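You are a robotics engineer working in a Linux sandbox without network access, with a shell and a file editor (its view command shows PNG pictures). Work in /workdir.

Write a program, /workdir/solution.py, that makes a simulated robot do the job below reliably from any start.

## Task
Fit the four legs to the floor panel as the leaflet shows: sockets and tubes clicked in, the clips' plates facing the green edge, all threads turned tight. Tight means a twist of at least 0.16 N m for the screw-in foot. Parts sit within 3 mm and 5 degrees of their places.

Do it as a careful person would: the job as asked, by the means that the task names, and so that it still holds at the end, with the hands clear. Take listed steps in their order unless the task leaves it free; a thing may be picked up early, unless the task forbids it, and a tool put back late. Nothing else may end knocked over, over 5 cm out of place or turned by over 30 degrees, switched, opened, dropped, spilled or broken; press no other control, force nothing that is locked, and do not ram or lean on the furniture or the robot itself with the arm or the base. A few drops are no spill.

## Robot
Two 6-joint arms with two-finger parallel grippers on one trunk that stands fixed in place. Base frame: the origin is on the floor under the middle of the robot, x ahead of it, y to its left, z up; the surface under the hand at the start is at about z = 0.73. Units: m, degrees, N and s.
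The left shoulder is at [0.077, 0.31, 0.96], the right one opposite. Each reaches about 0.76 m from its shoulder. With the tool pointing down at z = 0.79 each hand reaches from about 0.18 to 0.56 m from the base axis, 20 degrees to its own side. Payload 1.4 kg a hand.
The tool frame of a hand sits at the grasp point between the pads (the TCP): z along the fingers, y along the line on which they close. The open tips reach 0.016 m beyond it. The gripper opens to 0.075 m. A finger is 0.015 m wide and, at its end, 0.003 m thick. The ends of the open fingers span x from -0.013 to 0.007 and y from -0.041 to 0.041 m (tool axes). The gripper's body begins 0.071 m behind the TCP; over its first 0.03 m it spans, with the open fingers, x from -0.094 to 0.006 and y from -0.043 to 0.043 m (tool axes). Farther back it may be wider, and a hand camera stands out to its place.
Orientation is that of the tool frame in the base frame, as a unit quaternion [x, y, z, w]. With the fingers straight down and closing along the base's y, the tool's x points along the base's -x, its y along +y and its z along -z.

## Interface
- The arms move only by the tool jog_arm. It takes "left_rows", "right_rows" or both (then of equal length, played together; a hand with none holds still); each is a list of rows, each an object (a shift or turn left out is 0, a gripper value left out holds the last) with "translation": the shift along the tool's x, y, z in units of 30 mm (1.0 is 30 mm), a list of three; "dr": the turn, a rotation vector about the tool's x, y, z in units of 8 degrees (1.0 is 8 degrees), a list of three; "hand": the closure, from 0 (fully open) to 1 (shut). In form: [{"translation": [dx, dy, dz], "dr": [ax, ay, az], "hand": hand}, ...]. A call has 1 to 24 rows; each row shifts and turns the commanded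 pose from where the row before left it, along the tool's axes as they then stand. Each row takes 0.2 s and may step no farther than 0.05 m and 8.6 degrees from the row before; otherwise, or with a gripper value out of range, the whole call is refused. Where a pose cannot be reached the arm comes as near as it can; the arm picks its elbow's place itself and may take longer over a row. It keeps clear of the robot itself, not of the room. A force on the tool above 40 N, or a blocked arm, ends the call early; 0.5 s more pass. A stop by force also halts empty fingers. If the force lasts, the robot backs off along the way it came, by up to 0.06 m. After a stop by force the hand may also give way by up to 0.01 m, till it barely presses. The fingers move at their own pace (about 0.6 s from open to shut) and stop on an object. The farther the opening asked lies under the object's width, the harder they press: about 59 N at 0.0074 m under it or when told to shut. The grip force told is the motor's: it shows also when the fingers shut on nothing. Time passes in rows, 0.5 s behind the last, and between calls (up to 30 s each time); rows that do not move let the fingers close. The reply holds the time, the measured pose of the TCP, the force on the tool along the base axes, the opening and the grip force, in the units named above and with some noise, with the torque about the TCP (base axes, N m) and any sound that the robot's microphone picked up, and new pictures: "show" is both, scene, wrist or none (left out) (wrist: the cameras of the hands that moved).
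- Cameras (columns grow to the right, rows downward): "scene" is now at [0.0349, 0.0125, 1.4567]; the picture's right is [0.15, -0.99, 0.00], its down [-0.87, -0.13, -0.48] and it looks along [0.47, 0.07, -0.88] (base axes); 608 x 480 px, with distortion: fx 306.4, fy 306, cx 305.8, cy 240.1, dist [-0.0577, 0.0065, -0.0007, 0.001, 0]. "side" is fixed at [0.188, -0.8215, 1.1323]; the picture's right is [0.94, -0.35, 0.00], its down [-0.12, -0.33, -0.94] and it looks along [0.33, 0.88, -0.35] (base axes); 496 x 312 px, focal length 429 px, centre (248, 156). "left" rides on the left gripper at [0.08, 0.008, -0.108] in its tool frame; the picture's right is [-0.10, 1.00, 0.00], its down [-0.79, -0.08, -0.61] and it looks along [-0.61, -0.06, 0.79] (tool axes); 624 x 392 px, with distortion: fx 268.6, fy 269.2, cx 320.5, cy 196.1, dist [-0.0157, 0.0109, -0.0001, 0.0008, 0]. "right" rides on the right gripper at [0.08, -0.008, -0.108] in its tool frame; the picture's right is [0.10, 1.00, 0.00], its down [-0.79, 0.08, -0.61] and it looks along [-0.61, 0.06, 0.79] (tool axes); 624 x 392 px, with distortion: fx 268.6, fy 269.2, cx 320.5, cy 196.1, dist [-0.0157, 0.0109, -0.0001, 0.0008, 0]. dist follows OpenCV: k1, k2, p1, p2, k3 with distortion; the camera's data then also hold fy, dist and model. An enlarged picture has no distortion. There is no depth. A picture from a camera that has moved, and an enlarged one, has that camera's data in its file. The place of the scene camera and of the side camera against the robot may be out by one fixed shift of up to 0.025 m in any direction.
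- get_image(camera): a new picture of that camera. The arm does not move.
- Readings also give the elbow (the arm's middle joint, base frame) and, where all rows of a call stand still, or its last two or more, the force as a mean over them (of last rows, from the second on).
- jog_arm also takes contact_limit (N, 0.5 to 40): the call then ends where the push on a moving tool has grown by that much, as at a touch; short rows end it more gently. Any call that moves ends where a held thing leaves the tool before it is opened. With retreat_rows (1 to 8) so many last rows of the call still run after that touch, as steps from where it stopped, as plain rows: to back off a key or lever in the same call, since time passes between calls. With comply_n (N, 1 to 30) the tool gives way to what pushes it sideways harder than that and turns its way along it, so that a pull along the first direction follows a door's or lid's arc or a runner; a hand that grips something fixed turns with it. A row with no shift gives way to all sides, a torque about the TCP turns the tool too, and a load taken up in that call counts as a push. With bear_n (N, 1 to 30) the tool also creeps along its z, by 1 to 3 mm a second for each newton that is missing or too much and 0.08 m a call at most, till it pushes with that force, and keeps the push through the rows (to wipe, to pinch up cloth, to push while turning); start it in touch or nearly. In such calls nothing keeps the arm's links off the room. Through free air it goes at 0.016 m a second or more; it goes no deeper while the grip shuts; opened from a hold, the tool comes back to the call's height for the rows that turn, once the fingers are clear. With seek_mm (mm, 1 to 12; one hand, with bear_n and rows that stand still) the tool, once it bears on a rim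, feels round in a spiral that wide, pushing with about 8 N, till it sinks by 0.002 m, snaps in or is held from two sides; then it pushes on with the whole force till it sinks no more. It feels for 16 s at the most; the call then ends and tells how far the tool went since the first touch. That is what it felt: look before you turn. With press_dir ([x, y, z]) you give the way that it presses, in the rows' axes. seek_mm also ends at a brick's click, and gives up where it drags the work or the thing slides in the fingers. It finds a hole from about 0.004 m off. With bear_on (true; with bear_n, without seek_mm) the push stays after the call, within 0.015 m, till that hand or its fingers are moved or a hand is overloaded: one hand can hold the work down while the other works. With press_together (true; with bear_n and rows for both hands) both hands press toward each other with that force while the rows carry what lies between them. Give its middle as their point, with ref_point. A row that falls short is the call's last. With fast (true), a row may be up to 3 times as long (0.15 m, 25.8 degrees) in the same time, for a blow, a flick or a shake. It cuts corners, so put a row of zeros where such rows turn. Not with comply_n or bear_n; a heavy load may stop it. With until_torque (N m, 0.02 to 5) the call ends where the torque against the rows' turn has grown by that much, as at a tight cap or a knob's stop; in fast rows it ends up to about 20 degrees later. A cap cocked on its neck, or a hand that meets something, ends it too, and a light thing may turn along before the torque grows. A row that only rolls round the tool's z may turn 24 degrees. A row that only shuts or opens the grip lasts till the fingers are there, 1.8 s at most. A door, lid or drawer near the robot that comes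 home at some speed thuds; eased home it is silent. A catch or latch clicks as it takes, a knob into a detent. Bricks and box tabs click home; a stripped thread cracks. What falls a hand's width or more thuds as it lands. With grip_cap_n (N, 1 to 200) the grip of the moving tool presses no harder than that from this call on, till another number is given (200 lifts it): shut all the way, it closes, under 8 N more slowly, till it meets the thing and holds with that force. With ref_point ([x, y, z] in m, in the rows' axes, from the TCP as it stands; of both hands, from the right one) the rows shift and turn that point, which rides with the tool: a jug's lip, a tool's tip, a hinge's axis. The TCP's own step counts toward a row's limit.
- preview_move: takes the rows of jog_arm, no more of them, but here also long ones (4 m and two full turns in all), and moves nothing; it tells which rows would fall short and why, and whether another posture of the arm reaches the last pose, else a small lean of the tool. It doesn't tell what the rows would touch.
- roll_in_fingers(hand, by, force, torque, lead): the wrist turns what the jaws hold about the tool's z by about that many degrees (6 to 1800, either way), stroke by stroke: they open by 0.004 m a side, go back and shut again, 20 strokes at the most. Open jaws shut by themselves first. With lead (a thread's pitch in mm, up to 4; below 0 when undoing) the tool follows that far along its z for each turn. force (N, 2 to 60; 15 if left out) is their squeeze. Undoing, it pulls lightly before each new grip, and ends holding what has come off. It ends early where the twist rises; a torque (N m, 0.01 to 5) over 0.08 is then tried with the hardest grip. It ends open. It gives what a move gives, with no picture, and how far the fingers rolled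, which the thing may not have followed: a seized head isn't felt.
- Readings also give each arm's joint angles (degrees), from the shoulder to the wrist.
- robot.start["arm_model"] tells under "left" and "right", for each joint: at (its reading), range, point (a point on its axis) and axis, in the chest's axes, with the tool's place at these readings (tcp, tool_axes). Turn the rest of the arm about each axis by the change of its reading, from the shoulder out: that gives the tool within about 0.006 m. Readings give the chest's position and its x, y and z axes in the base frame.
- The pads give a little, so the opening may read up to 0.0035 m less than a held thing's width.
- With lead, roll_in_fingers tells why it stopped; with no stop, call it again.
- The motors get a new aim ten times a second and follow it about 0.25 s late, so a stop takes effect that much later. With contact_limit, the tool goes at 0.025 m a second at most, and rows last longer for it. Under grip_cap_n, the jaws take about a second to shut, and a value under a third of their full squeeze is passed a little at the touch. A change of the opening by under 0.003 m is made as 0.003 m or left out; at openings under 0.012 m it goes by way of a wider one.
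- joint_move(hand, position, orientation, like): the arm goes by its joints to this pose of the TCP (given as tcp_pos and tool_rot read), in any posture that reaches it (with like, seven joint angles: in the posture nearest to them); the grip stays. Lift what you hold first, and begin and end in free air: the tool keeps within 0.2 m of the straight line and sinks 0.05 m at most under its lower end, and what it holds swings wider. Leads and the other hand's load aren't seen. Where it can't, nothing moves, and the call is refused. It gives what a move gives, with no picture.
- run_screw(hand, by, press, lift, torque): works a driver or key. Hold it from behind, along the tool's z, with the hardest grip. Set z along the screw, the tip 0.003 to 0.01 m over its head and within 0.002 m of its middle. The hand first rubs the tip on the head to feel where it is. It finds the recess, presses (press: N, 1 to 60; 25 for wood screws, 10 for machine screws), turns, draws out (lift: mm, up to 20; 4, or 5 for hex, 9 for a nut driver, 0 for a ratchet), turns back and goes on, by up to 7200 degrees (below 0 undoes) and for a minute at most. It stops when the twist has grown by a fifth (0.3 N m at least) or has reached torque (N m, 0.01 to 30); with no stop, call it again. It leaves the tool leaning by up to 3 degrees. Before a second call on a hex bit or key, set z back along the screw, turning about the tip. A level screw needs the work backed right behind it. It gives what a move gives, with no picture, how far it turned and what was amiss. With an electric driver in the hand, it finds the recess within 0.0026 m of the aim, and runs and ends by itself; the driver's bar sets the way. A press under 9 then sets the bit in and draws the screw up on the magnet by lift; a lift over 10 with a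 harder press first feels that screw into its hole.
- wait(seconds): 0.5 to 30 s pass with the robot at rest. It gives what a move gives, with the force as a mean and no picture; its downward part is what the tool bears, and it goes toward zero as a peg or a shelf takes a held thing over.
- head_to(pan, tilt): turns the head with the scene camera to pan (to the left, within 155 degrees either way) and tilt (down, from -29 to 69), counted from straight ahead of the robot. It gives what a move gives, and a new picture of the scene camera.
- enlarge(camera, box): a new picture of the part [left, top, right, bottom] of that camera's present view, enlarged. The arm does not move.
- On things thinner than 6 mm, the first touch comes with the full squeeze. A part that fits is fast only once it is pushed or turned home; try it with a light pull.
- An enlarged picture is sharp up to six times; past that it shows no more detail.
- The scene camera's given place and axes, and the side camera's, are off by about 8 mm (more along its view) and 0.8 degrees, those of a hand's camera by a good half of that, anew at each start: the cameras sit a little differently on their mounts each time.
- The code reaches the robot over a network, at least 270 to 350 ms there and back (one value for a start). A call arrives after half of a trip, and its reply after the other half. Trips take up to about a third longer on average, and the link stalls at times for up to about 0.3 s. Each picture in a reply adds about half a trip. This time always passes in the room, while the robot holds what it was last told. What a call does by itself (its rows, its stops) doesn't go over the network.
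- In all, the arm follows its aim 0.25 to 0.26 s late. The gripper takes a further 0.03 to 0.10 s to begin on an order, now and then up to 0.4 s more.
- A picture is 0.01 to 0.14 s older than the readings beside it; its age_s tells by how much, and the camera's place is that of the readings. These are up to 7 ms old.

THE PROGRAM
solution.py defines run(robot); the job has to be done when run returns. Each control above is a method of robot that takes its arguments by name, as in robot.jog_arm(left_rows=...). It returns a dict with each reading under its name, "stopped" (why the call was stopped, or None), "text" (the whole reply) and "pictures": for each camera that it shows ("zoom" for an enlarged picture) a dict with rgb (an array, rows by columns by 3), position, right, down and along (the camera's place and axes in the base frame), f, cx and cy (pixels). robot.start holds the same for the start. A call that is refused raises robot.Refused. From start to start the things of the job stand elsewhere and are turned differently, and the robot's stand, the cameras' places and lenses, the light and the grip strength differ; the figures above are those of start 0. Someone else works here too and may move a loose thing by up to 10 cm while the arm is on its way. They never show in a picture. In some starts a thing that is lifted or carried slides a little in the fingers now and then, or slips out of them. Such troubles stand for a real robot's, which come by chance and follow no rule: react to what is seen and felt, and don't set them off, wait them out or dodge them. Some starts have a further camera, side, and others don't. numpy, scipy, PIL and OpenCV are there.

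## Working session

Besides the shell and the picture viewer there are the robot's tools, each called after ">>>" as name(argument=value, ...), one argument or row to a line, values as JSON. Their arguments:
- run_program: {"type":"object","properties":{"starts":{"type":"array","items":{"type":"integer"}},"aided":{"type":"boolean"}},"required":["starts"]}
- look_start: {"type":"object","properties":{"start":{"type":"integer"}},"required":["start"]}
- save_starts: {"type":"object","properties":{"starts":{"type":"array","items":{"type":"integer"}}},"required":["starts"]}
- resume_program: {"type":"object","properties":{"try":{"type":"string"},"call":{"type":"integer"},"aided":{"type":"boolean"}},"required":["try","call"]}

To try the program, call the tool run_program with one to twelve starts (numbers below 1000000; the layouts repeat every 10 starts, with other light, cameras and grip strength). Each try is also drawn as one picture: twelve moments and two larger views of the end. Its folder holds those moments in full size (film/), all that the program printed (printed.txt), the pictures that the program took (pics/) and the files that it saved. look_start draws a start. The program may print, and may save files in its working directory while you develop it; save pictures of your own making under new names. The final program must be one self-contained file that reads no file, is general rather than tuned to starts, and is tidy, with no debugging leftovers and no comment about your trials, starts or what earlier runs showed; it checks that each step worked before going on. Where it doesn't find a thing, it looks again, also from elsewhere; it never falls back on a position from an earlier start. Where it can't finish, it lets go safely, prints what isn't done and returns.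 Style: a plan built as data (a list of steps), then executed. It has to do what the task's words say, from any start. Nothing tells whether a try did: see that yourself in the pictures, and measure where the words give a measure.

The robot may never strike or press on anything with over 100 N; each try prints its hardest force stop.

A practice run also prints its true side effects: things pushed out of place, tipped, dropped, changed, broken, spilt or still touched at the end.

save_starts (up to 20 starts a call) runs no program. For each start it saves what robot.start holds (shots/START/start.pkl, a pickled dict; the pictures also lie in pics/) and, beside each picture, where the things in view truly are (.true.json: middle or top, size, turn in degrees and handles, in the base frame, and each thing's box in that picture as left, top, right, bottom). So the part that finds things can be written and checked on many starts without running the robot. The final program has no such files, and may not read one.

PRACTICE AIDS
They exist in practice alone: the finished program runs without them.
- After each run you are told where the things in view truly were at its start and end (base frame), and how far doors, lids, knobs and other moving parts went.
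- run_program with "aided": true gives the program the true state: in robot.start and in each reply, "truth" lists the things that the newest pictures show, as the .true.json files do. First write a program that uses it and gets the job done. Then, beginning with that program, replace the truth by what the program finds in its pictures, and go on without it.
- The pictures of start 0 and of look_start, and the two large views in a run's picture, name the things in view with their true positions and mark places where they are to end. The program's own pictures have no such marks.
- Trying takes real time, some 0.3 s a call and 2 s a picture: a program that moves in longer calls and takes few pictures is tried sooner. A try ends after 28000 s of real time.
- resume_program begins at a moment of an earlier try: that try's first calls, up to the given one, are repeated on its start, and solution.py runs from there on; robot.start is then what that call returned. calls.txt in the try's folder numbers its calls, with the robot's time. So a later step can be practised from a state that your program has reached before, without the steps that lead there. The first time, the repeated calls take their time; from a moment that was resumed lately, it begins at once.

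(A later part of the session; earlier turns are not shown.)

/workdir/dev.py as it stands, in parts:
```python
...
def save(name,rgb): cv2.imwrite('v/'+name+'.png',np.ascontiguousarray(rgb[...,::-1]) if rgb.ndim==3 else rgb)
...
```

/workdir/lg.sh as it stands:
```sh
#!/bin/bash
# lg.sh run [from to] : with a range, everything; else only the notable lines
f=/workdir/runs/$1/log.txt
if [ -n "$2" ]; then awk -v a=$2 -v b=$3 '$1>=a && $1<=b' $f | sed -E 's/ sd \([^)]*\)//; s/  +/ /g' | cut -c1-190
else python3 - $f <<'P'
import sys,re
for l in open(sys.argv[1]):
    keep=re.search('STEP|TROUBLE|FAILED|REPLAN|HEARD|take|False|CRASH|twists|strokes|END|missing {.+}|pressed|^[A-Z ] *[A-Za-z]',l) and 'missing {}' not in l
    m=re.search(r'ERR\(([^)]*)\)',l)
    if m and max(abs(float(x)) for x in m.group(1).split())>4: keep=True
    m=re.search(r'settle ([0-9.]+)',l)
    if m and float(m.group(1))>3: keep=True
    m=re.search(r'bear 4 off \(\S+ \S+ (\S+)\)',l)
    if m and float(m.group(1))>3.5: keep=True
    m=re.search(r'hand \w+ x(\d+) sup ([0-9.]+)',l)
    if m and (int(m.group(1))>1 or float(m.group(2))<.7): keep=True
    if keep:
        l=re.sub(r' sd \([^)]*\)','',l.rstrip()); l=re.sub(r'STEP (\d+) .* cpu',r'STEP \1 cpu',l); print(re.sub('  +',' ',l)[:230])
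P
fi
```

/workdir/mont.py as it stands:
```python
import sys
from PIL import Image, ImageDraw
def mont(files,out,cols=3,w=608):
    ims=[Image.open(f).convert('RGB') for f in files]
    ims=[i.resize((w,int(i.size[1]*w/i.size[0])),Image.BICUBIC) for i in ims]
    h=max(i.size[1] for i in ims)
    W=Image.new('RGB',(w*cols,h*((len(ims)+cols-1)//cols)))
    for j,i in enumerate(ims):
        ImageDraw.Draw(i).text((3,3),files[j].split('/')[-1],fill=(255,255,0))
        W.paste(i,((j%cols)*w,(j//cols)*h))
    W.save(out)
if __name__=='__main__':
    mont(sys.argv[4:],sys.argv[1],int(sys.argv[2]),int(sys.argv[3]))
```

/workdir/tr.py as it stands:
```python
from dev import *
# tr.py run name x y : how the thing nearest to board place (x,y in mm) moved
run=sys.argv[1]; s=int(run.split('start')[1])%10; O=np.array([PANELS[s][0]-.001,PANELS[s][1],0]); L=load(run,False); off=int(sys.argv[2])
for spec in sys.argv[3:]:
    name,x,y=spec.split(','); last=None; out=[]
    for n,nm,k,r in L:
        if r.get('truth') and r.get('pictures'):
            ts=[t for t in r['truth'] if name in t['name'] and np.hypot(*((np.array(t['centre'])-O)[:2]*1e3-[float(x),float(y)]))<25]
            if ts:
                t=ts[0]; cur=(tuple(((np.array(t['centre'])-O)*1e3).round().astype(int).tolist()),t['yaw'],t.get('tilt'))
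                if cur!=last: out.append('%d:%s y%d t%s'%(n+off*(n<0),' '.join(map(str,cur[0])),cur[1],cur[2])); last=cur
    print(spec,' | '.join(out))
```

>>> run_program(
  starts=[34,15,16,17,18,19],
  aided=true,
)

```text
start 34: the program ran to its end; ended at 1814 s after 879 calls; force stops 0; side effects: none; picture: runs/022_start34/film.png
truly, at the start (base frame, m): plinth clip middle [0.579, 0.376, 0.748], turned -3.0 degrees; plinth clip middle [0.609, 0.092, 0.748], turned -115.0 degrees; leg socket middle [0.28, 0.289, 0.758], turned 148.0 degrees; leg tube middle [0.439, -0.163, 0.786], turned -69.0 degrees; screw-in foot middle [0.564, -0.216, 0.758], turned 175.0 degrees; leg socket middle [0.504, 0.279, 0.757], turned -49.0 degrees; leg tube middle [0.439, -0.229, 0.755], turned -177.0 degrees; screw-in foot middle [0.301, -0.326, 0.758], turned -169.0 degrees; leg socket middle [0.386, 0.253, 0.758], turned -159.0 degrees; leg tube middle [0.541, -0.152, 0.755], turned 160.0 degrees; screw-in foot middle [0.244, -0.101, 0.758], turned -155.0 degrees; leg socket middle [0.386, 0.496, 0.757], turned -66.0 degrees; leg tube middle [0.604, -0.025, 0.755], turned -155.0 degrees; screw-in foot middle [0.49, -0.447, 0.749], turned 24.0 degrees
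truly, at the end (base frame, m): plinth clip middle [0.353, -0.038, 0.792], turned -90.0 degrees; plinth clip middle [0.353, 0.161, 0.792], turned -89.0 degrees; leg socket middle [0.36, 0.161, 0.765], turned 96.0 degrees; leg tube middle [0.51, -0.039, 0.809], turned -64.0 degrees; screw-in foot middle [0.51, -0.039, 0.854], turned -166.0 degrees; leg socket middle [0.36, -0.039, 0.765], turned -89.0 degrees; leg tube middle [0.36, -0.039, 0.809], turned 128.0 degrees; screw-in foot middle [0.36, -0.039, 0.854], turned -120.0 degrees; leg socket middle [0.51, -0.039, 0.765], turned -123.0 degrees; leg tube middle [0.51, 0.161, 0.809], turned -24.0 degrees; screw-in foot middle [0.51, 0.161, 0.854], turned -65.0 degrees; leg socket middle [0.51, 0.161, 0.765], turned -115.0 degrees; leg tube middle [0.36, 0.161, 0.809], turned 22.0 degrees; screw-in foot middle [0.36, 0.161, 0.854], turned 43.0 degrees
truly, parts that move: way bar (green end pushed in: it drives in; red: o slides from -5 (shut) to 5 (open) mm: 5 at the start, 5 to 5 on the way, 5 at the end; electric cross screwdriver shaft turns from 0 (shut) to 360 (open) degrees: -0 at the start, -0 to -0 on the way, -0 at the end
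All four legs are fitted.
calls 879 time 1810 cpu 57

start 15: the program ran to its end; ended at 1991 s after 965 calls; force stops 0; side effects: none; picture: runs/022_start15/film.png
truly, at the start (base frame, m): plinth clip middle [0.558, 0.422, 0.748], turned 162.0 degrees; plinth clip middle [0.421, 0.437, 0.748], turned -14.0 degrees; leg socket middle [0.279, 0.412, 0.758], turned -158.0 degrees; leg tube middle [0.239, -0.27, 0.755], turned -15.0 degrees; screw-in foot middle [0.598, -0.291, 0.758], turned 82.0 degrees; leg socket middle [0.542, 0.232, 0.757], turned 115.0 degrees; leg tube middle [0.447, -0.441, 0.755], turned 54.0 degrees; screw-in foot middle [0.351, -0.348, 0.757], turned 26.0 degrees; leg socket middle [0.251, 0.292, 0.757], turned -128.0 degrees; leg tube middle [0.559, -0.416, 0.755], turned 56.0 degrees; screw-in foot middle [0.263, -0.346, 0.758], turned -158.0 degrees; leg socket middle [0.466, 0.213, 0.758], turned 179.0 degrees; leg tube middle [0.438, -0.205, 0.755], turned -173.0 degrees; screw-in foot middle [0.38, -0.442, 0.758], turned -14.0 degrees; leg kit board middle [0.425, 0.01, 0.747], turned -90.0 degrees; electric cross screwdriver middle [0.679, -0.218, 0.889], turned -90.0 degrees
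truly, at the end (base frame, m): plinth clip middle [0.359, 0.112, 0.792], turned -91.0 degrees; plinth clip middle [0.353, -0.087, 0.792], turned -91.0 degrees; leg socket middle [0.36, -0.088, 0.765], turned 64.0 degrees; leg tube middle [0.514, 0.109, 0.809], turned -29.0 degrees; screw-in foot middle [0.514, 0.109, 0.854], turned 121.0 degrees; leg socket middle [0.514, 0.109, 0.765], turned 96.0 degrees; leg tube middle [0.36, -0.088, 0.809], turned 22.0 degrees; screw-in foot middle [0.364, 0.112, 0.854], turned -30.0 degrees; leg socket middle [0.364, 0.112, 0.765], turned -158.0 degrees; leg tube middle [0.364, 0.112, 0.809], turned -122.0 degrees; screw-in foot middle [0.36, -0.088, 0.854], turned -109.0 degrees; leg socket middle [0.51, -0.091, 0.765], turned -166.0 degrees; leg tube middle [0.51, -0.091, 0.809], turned -119.0 degrees; screw-in foot middle [0.51, -0.091, 0.854], turned 35.0 degrees
truly, parts that move: way bar (green end pushed in: it drives in; red: o slides from -5 (shut) to 5 (open) mm: 5 at the start, 5 to 5 on the way, 5 at the end
While trying to click in the tube of leg 4: the left arm cannot reach that far.
All four legs are fitted.
calls 965 time 1986 cpu 66

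start 16: the program ran to its end; ended at 1969 s after 916 calls; force stops 0; side effects: none; picture: runs/022_start16/film.png
truly, at the start (base frame, m): plinth clip middle [0.546, 0.524, 0.748], turned 63.0 degrees; plinth clip middle [0.661, 0.188, 0.748], turned -61.0 degrees; leg socket middle [0.289, 0.23, 0.757], turned -93.0 degrees; leg tube middle [0.596, -0.166, 0.755], turned -70.0 degrees; screw-in foot middle [0.305, -0.273, 0.758], turned -63.0 degrees; leg socket middle [0.296, 0.339, 0.757], turned 8.0 degrees; leg tube middle [0.381, -0.323, 0.755], turned 107.0 degrees; screw-in foot middle [0.488, -0.223, 0.757], turned -51.0 degrees; leg socket middle [0.379, 0.539, 0.757], turned -111.0 degrees; leg tube middle [0.636, -0.27, 0.755], turned -32.0 degrees; screw-in foot middle [0.576, -0.366, 0.75], turned -173.0 degrees; leg socket middle [0.63, 0.475, 0.757], turned 22.0 degrees; leg tube middle [0.299, -0.103, 0.755], turned 8.0 degrees; screw-in foot middle [0.455, -0.425, 0.749], turned 14.0 degrees; cross screwdriver middle [0.73, -0.201, 0.831], turned -90.0 degrees; electric cross screwdriver middle [0.729, -0.118, 0.889], turned -90.0 degrees
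truly, at the end (base frame, m): plinth clip middle [0.406, 0.218, 0.792], turned -92.0 degrees; plinth clip middle [0.397, 0.019, 0.792], turned -93.0 degrees; leg socket middle [0.563, 0.21, 0.765], turned -51.0 degrees; leg tube middle [0.403, 0.018, 0.809], turned -80.0 degrees; screw-in foot middle [0.553, 0.01, 0.854], turned -26.0 degrees; leg socket middle [0.403, 0.018, 0.765], turned -49.0 degrees; leg tube middle [0.563, 0.21, 0.809], turned -167.0 degrees; screw-in foot middle [0.403, 0.018, 0.854], turned -143.0 degrees; leg socket middle [0.553, 0.01, 0.765], turned 161.0 degrees; leg tube middle [0.413, 0.218, 0.809], turned -82.0 degrees; screw-in foot middle [0.563, 0.21, 0.854], turned -51.0 degrees; leg socket middle [0.413, 0.218, 0.765], turned -47.0 degrees; leg tube middle [0.553, 0.01, 0.809], turned -171.0 degrees; screw-in foot middle [0.413, 0.218, 0.854], turned 42.0 degrees
truly, parts that move: way bar (green end pushed in: it drives in; red: o slides from -5 (shut) to 5 (open) mm: 5 at the start, 5 to 5 on the way, 5 at the end; electric cross screwdriver shaft turns from 0 (shut) to 360 (open) degrees: -0 at the start, -0 to -0 on the way, -0 at the end
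While trying to slide a clip onto leg 3, its plate toward the green edge: the fingers have not shut on the clip as they should.
All four legs are fitted.
calls 916 time 1965 cpu 60

start 17: the program ran to its end; ended at 2089 s after 995 calls; force stops 1, the hardest at 40 N; side effects: none; picture: runs/022_start17/film.png
truly, at the start (base frame, m): plinth clip middle [0.568, 0.32, 0.748], turned -86.0 degrees; plinth clip middle [0.658, 0.146, 0.748], turned -27.0 degrees; leg socket middle [0.317, 0.218, 0.758], turned -122.0 degrees; leg tube middle [0.634, -0.482, 0.755], turned -13.0 degrees; screw-in foot middle [0.564, -0.534, 0.758], turned 8.0 degrees; leg socket middle [0.299, 0.309, 0.757], turned 167.0 degrees; leg tube middle [0.354, -0.451, 0.755], turned -160.0 degrees; screw-in foot middle [0.31, -0.306, 0.758], turned 108.0 degrees; leg socket middle [0.548, 0.167, 0.757], turned -18.0 degrees; leg tube middle [0.428, -0.534, 0.755], turned -52.0 degrees; screw-in foot middle [0.607, -0.336, 0.758], turned -65.0 degrees; leg socket middle [0.448, 0.34, 0.757], turned -21.0 degrees; leg tube middle [0.478, -0.416, 0.786], turned 105.0 degrees; screw-in foot middle [0.308, -0.388, 0.758], turned -16.0 degrees
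truly, at the end (base frame, m): plinth clip middle [0.401, -0.199, 0.792], turned -88.0 degrees; plinth clip middle [0.393, 0.0, 0.792], turned -86.0 degrees; leg socket middle [0.558, -0.193, 0.765], turned -179.0 degrees; leg tube middle [0.401, 0.001, 0.809], turned 156.0 degrees; screw-in foot middle [0.55, 0.007, 0.854], turned 66.0 degrees; leg socket middle [0.401, 0.001, 0.765], turned 124.0 degrees; leg tube middle [0.55, 0.007, 0.809], turned -82.0 degrees; screw-in foot middle [0.408, -0.199, 0.854], turned 123.0 degrees; leg socket middle [0.55, 0.007, 0.765], turned -30.0 degrees; leg tube middle [0.408, -0.199, 0.809], turned -107.0 degrees; screw-in foot middle [0.401, 0.001, 0.854], turned -33.0 degrees; leg socket middle [0.408, -0.199, 0.765], turned -109.0 degrees; leg tube middle [0.558, -0.193, 0.809], turned 133.0 degrees; screw-in foot middle [0.558, -0.193, 0.854], turned 42.0 degrees
truly, parts that move: way bar (green end pushed in: it drives in; red: o slides from -5 (shut) to 5 (open) mm: 5 at the start, 5 to 5 on the way, 5 at the end; electric cross screwdriver shaft turns from 0 (shut) to 360 (open) degrees: -0 at the start, -0 to -0 on the way, -0 at the end
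While trying to click in the tube of leg 4: a tube is no longer where it was.
While trying to click in the tube of leg 4: the left arm stopped: row 3 (row 3: the arm would meet the robot's body; short by 0.009 m and 2.0 degrees).
While clearing the left hand: the left arm stopped: stopped in row 1 (left hand): the force on the tool passed its limit at 40 N (the readings are from after the stop); the commanded pose is now the measured one.
All four legs are fitted.
calls 995 time 2083 cpu 114

start 18: the program ran to its end; ended at 1270 s after 786 calls; force stops 0; side effects: unit tube on the floor; picture: runs/022_start18/film.png
truly, at the start (base frame, m): plinth clip middle [0.564, 0.353, 0.748], turned -70.0 degrees; plinth clip middle [0.625, 0.219, 0.748], turned 156.0 degrees; leg socket middle [0.315, 0.279, 0.757], turned 92.0 degrees; leg tube middle [0.306, 0.017, 0.755], turned -29.0 degrees; screw-in foot middle [0.535, -0.215, 0.762], turned -90.0 degrees; leg socket middle [0.545, 0.435, 0.757], turned 106.0 degrees; leg tube middle [0.302, -0.094, 0.755], turned 150.0 degrees; screw-in foot middle [0.375, -0.384, 0.758], turned 133.0 degrees; leg socket middle [0.649, 0.341, 0.757], turned -57.0 degrees; leg tube middle [0.488, -0.3, 0.755], turned -179.0 degrees; screw-in foot middle [0.481, -0.512, 0.749], turned 103.0 degrees; leg socket middle [0.302, 0.203, 0.757], turned -87.0 degrees; leg tube middle [0.554, -0.429, 0.755], turned -78.0 degrees; screw-in foot middle [0.616, -0.289, 0.758], turned 165.0 degrees; unit floor panel middle [0.476, 0.01, 0.748], turned -90.0 degrees; leg kit board middle [0.475, 0.01, 0.747], turned -90.0 degrees
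truly, at the end (base frame, m): plinth clip middle [0.564, 0.353, 0.748], turned -70.0 degrees; plinth clip middle [0.625, 0.219, 0.748], turned 155.0 degrees; leg socket middle [0.41, -0.09, 0.765], turned 88.0 degrees; leg tube middle [0.56, 0.11, 0.809], turned -148.0 degrees; screw-in foot middle [0.535, -0.215, 0.762], turned -90.0 degrees; leg socket middle [0.56, 0.11, 0.765], turned 70.0 degrees; leg tube middle [0.56, -0.09, 0.809], turned 138.0 degrees; screw-in foot middle [0.375, -0.384, 0.758], turned 133.0 degrees; leg socket middle [0.41, 0.11, 0.765], turned -122.0 degrees; leg tube middle [0.41, -0.09, 0.809], turned -111.0 degrees; screw-in foot middle [0.481, -0.512, 0.749], turned 103.0 degrees; leg socket middle [0.56, -0.09, 0.765], turned -131.0 degrees; leg tube middle [0.531, -0.28, 0.016], turned 7.0 degrees; screw-in foot middle [0.616, -0.289, 0.758], turned 165.0 degrees
truly, parts that move: way bar (green end pushed in: it drives in; red: o slides from -5 (shut) to 5 (open) mm: 5 at the start, 5 to 5 on the way, 5 at the end
While trying to click in the tube of leg 3: the tube does not go onto leg 3.
While trying to click in the tube of leg 3: a tube is no longer where it was.
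While trying to click in the tube of leg 3: the hand has no room for that grasp.
While trying to click in the tube of leg 4: no loose tube is to be seen.
While trying to click in the tube of leg 4: no loose tube is to be seen.
While trying to click in the tube of leg 4: no loose tube is to be seen.
While trying to click in the tube of leg 4: no loose tube is to be seen.
While trying to click in the tube of leg 4: no loose tube is to be seen.
Not done: click in the tube of leg 4; slide a clip onto leg 3, its plate toward the green edge; slide a clip onto leg 4, its plate toward the green edge; screw in the foot of leg 1 till it is tight; screw in the foot of leg 2 till it is tight; screw in the foot of leg 3 till it is tight; screw in the foot of leg 4 till it is tight; park the hands and inspect the work.
calls 786 time 1262 cpu 222

start 19: the program ran to its end; ended at 1763 s after 829 calls; force stops 0; side effects: none; picture: runs/022_start19/film.png
truly, at the start (base frame, m): plinth clip middle [0.565, 0.453, 0.748], turned -68.0 degrees; plinth clip middle [0.249, 0.315, 0.748], turned 130.0 degrees; leg socket middle [0.269, 0.455, 0.758], turned -153.0 degrees; leg tube middle [0.542, -0.264, 0.755], turned 176.0 degrees; screw-in foot middle [0.277, -0.242, 0.758], turned 6.0 degrees; leg socket middle [0.572, 0.35, 0.757], turned 121.0 degrees; leg tube middle [0.505, -0.367, 0.752], turned -73.0 degrees; screw-in foot middle [0.367, -0.349, 0.758], turned -162.0 degrees; leg socket middle [0.419, 0.513, 0.757], turned -173.0 degrees; leg tube middle [0.554, -0.186, 0.755], turned -138.0 degrees; screw-in foot middle [0.598, -0.107, 0.758], turned -12.0 degrees; leg socket middle [0.473, 0.427, 0.758], turned 17.0 degrees; leg tube middle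 [0.238, -0.03, 0.755], turned -40.0 degrees; screw-in foot middle [0.422, -0.214, 0.758], turned -5.0 degrees; leg kit board middle [0.425, 0.11, 0.747], turned -90.0 degrees; unit floor panel middle [0.426, 0.11, 0.748], turned -90.0 degrees
truly, at the end (base frame, m): plinth clip middle [0.353, 0.01, 0.792], turned -90.0 degrees; plinth clip middle [0.354, 0.21, 0.792], turned -90.0 degrees; leg socket middle [0.359, 0.01, 0.765], turned -121.0 degrees; leg tube middle [0.509, 0.009, 0.809], turned -72.0 degrees; screw-in foot middle [0.511, 0.209, 0.854], turned 31.0 degrees; leg socket middle [0.361, 0.21, 0.765], turned 101.0 degrees; leg tube middle [0.511, 0.209, 0.809], turned -150.0 degrees; screw-in foot middle [0.509, 0.009, 0.854], turned -106.0 degrees; leg socket middle [0.511, 0.209, 0.765], turned 137.0 degrees; leg tube middle [0.359, 0.01, 0.809], turned -98.0 degrees; screw-in foot middle [0.361, 0.21, 0.854], turned 28.0 degrees; leg socket middle [0.509, 0.009, 0.765], turned -25.0 degrees; leg tube middle [0.361, 0.21, 0.809], turned 116.0 degrees; screw-in foot middle [0.359, 0.01, 0.854], turned -5.0 degrees
truly, parts that move: way bar (green end pushed in: it drives in; red: o slides from -5 (shut) to 5 (open) mm: 5 at the start, 5 to 5 on the way, 5 at the end; electric cross screwdriver shaft turns from 0 (shut) to 360 (open) degrees: -0 at the start, -0 to -0 on the way, -0 at the end
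All four legs are fitted.
calls 829 time 1759 cpu 48
```

```bash
cd /workdir; awk 'NR%6==1' /tmp/mem.log; for s in 34 15 16 17 18 19; do echo == $s; ./lg.sh 022_start$s | grep -E "TROUBLE|REPLAN|HEARD|False|CRASH|missing|END|STEP 16" | cut -c1-220; done
```

```text
01:01:10 340 1 0.36
01:07:11 1121 13 0.14
01:13:11 1161 13 0.54
01:19:11 1414 13 0.37
01:25:11 1395 13 0.54
01:31:11 1222 11 0.13
01:37:12 1221 11 0.10
01:43:12 1221 11 0.06
01:49:12 530 4 0.20
== 34
 756 1558 sight foot False x32 sup 0.83/106 o0.80 c0.86 slide 1.9 moved (12.6 -1.6 -1.2|2.9 -0.0 -0.8) ERR(-0.6 -2.1 -0.7) tilt 90.1/90
 756 1558 REPLAN
 868 1804 STEP 16 cpu 52 rss 275
 879 1810 END cpu 57
== 15
 260 506 sight tube False x33 sup 0.75/70 o0.81 c0.67 slide 0.0 moved (-8.8 -1.9 1.3|-1.8 0.0 -1.9) ERR(-1.9 -3.8 1.3) tilt 91.8/90
 260 506 REPLAN
 420 804 TROUBLE Trouble('the left arm cannot reach that far') line_to < bear < insert < carry_out < bring < click_in < f < execute
 929 1929 STEP 16 cpu 52 rss 307
 953 1974 STEP 16 cpu 59 rss 314
 965 1986 END cpu 66
== 16
 347 694 TROUBLE Trouble('the fingers have not shut on the clip as they should') check_width < take < carry_out < bring < slide_on < f < execute
 905 1957 STEP 16 cpu 56 rss 316
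 916 1965 END cpu 60
== 17
 306 589 sight tube False x33 sup 0.64/146 o0.85 c0.20 slide 0.0 moved (-0.6 -2.8 0.1|-0.1 0.0 179.9) ERR(0.2 -0.4 0.3) tilt 89.9/90
 306 589 REPLAN
 308 593 sight tube False x33 sup 0.42/118 o0.64 c0.10 slide 0.0 moved (0.0 0.0 -0.0|0.0 0.0 0.0) ERR(0.2 -0.4 0.3) tilt 89.9/90
 308 593 missing {'tube': 1}
 308 593 TROUBLE Trouble('a tube is no longer where it was') stand_off < take < carry_out < bring < click_in < f < execute
 349 714 sight tube False x33 sup 0.91/146 o0.94 c0.81 slide 1.9 moved (0.7 10.4 0.4|0.4 -0.0 -2.9) ERR(-1.1 0.9 0.3) tilt 89.6/90
 349 714 REPLAN
 416 825 pressed tube to 26 clicked False firmest 48
 416 825 TROUBLE Trouble("the left arm stopped: row 3 (row 3: the arm would meet the robot's body; short by 0.009 m and 2.0 degrees)") send < push < press_home < click_in < f < execute
 418 828 TROUBLE in clear_hand Trouble('the left arm stopped: stopped in row 1 (left hand): the force on the tool passed its limit at 40 N (the readings are from after the stop); the commanded pose is now the measured on
 981 2072 STEP 16 cpu 107 rss 314
 995 2083 END cpu 114
== 18
 309 578 TROUBLE Trouble('the tube does not go onto leg 3') insert < carry_out < bring < click_in < f < execute
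 336 615 missing {'tube': 1}
 352 630 missing {'tube': 1}
 368 647 missing {'tube': 1}
 371 671 sight tube False x33 sup 0.34/122 o0.39 c0.16 slide 0.0 moved (-0.0 0.0 0.0|0.0 0.0 0.0) ERR(9.9 -62.3 0.2) tilt 89.9/90
 371 671 missing {'tube': 1}
 371 671 TROUBLE Trouble('a tube is no longer where it was') stand_off < take < carry_out < bring < click_in < f < execute
 387 691 missing {'tube': 1}
 403 705 missing {'tube': 1}
 419 722 missing {'tube': 1}
 422 745 REPLAN
 434 774 TROUBLE Trouble('the hand has no room for that grasp') best < hover < insert < carry_out < bring < click_in < f < execute
 439 787 HEARD thud, thud
 462 812 missing {'tube': 1}
 478 824 missing {'tube': 1}
 494 840 missing {'tube': 1}
 526 913 missing {'tube': 1}
 527 916 missing {'tube': 1}
 528 920 missing {'tube': 1}
 529 923 missing {'tube': 1}
 530 928 missing {'tube': 1}
 531 938 missing {'tube': 1}
 531 938 TROUBLE Trouble('no loose tube is to be seen') plan_next < bring < click_in < f < execute
 546 948 missing {'tube': 1}
 562 960 missing {'tube': 1}
 578 975 missing {'tube': 1}
 579 992 missing {'tube': 1}
 580 996 missing {'tube': 1}
 581 999 missing {'tube': 1}
 582 1002 missing {'tube': 1}
 583 1007 missing {'tube': 1}
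 584 1019 missing {'tube': 1}
 584 1019 TROUBLE Trouble('no loose tube is to be seen') plan_next < bring < click_in < f < execute
 599 1029 missing {'tube': 1}
 615 1041 missing {'tube': 1}
 631 1055 missing {'tube': 1}
 632 1071 missing {'tube': 1}
 633 1075 missing {'tube': 1}
 634 1078 missing {'tube': 1}
 635 1081 missing {'tube': 1}
 636 1086 missing {'tube': 1}
 637 1096 missing {'tube': 1}
 637 1096 TROUBLE Trouble('no loose tube is to be seen') plan_next < bring < click_in < f < execute
 652 1108 missing {'tube': 1}
 668 1120 missing {'tube': 1}
 684 1135 missing {'tube': 1}
 685 1152 missing {'tube': 1}
 686 1155 missing {'tube': 1}
 687 1158 missing {'tube': 1}
 688 1161 missing {'tube': 1}
 688 1161 TROUBLE Trouble('no loose tube is to be seen') plan_next < bring < click_in < f < execute
 703 1172 missing {'tube': 1}
 719 1184 missing {'tube': 1}
 735 1199 missing {'tube': 1}
 736 1216 missing {'tube': 1}
 737 1219 missing {'tube': 1}
 738 1222 missing {'tube': 1}
 739 1226 missing {'tube': 1}
 739 1226 TROUBLE Trouble('no loose tube is to be seen') plan_next < bring < click_in < f < execute
 754 1236 missing {'tube': 1}
 770 1249 missing {'tube': 1}
 786 1262 missing {'tube': 1}
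 786 1262 TROUBLE Enough() f < execute < run
 786 1262 END cpu 222
== 19
 818 1753 STEP 16 cpu 41 rss 276
 829 1759 END cpu 48
```

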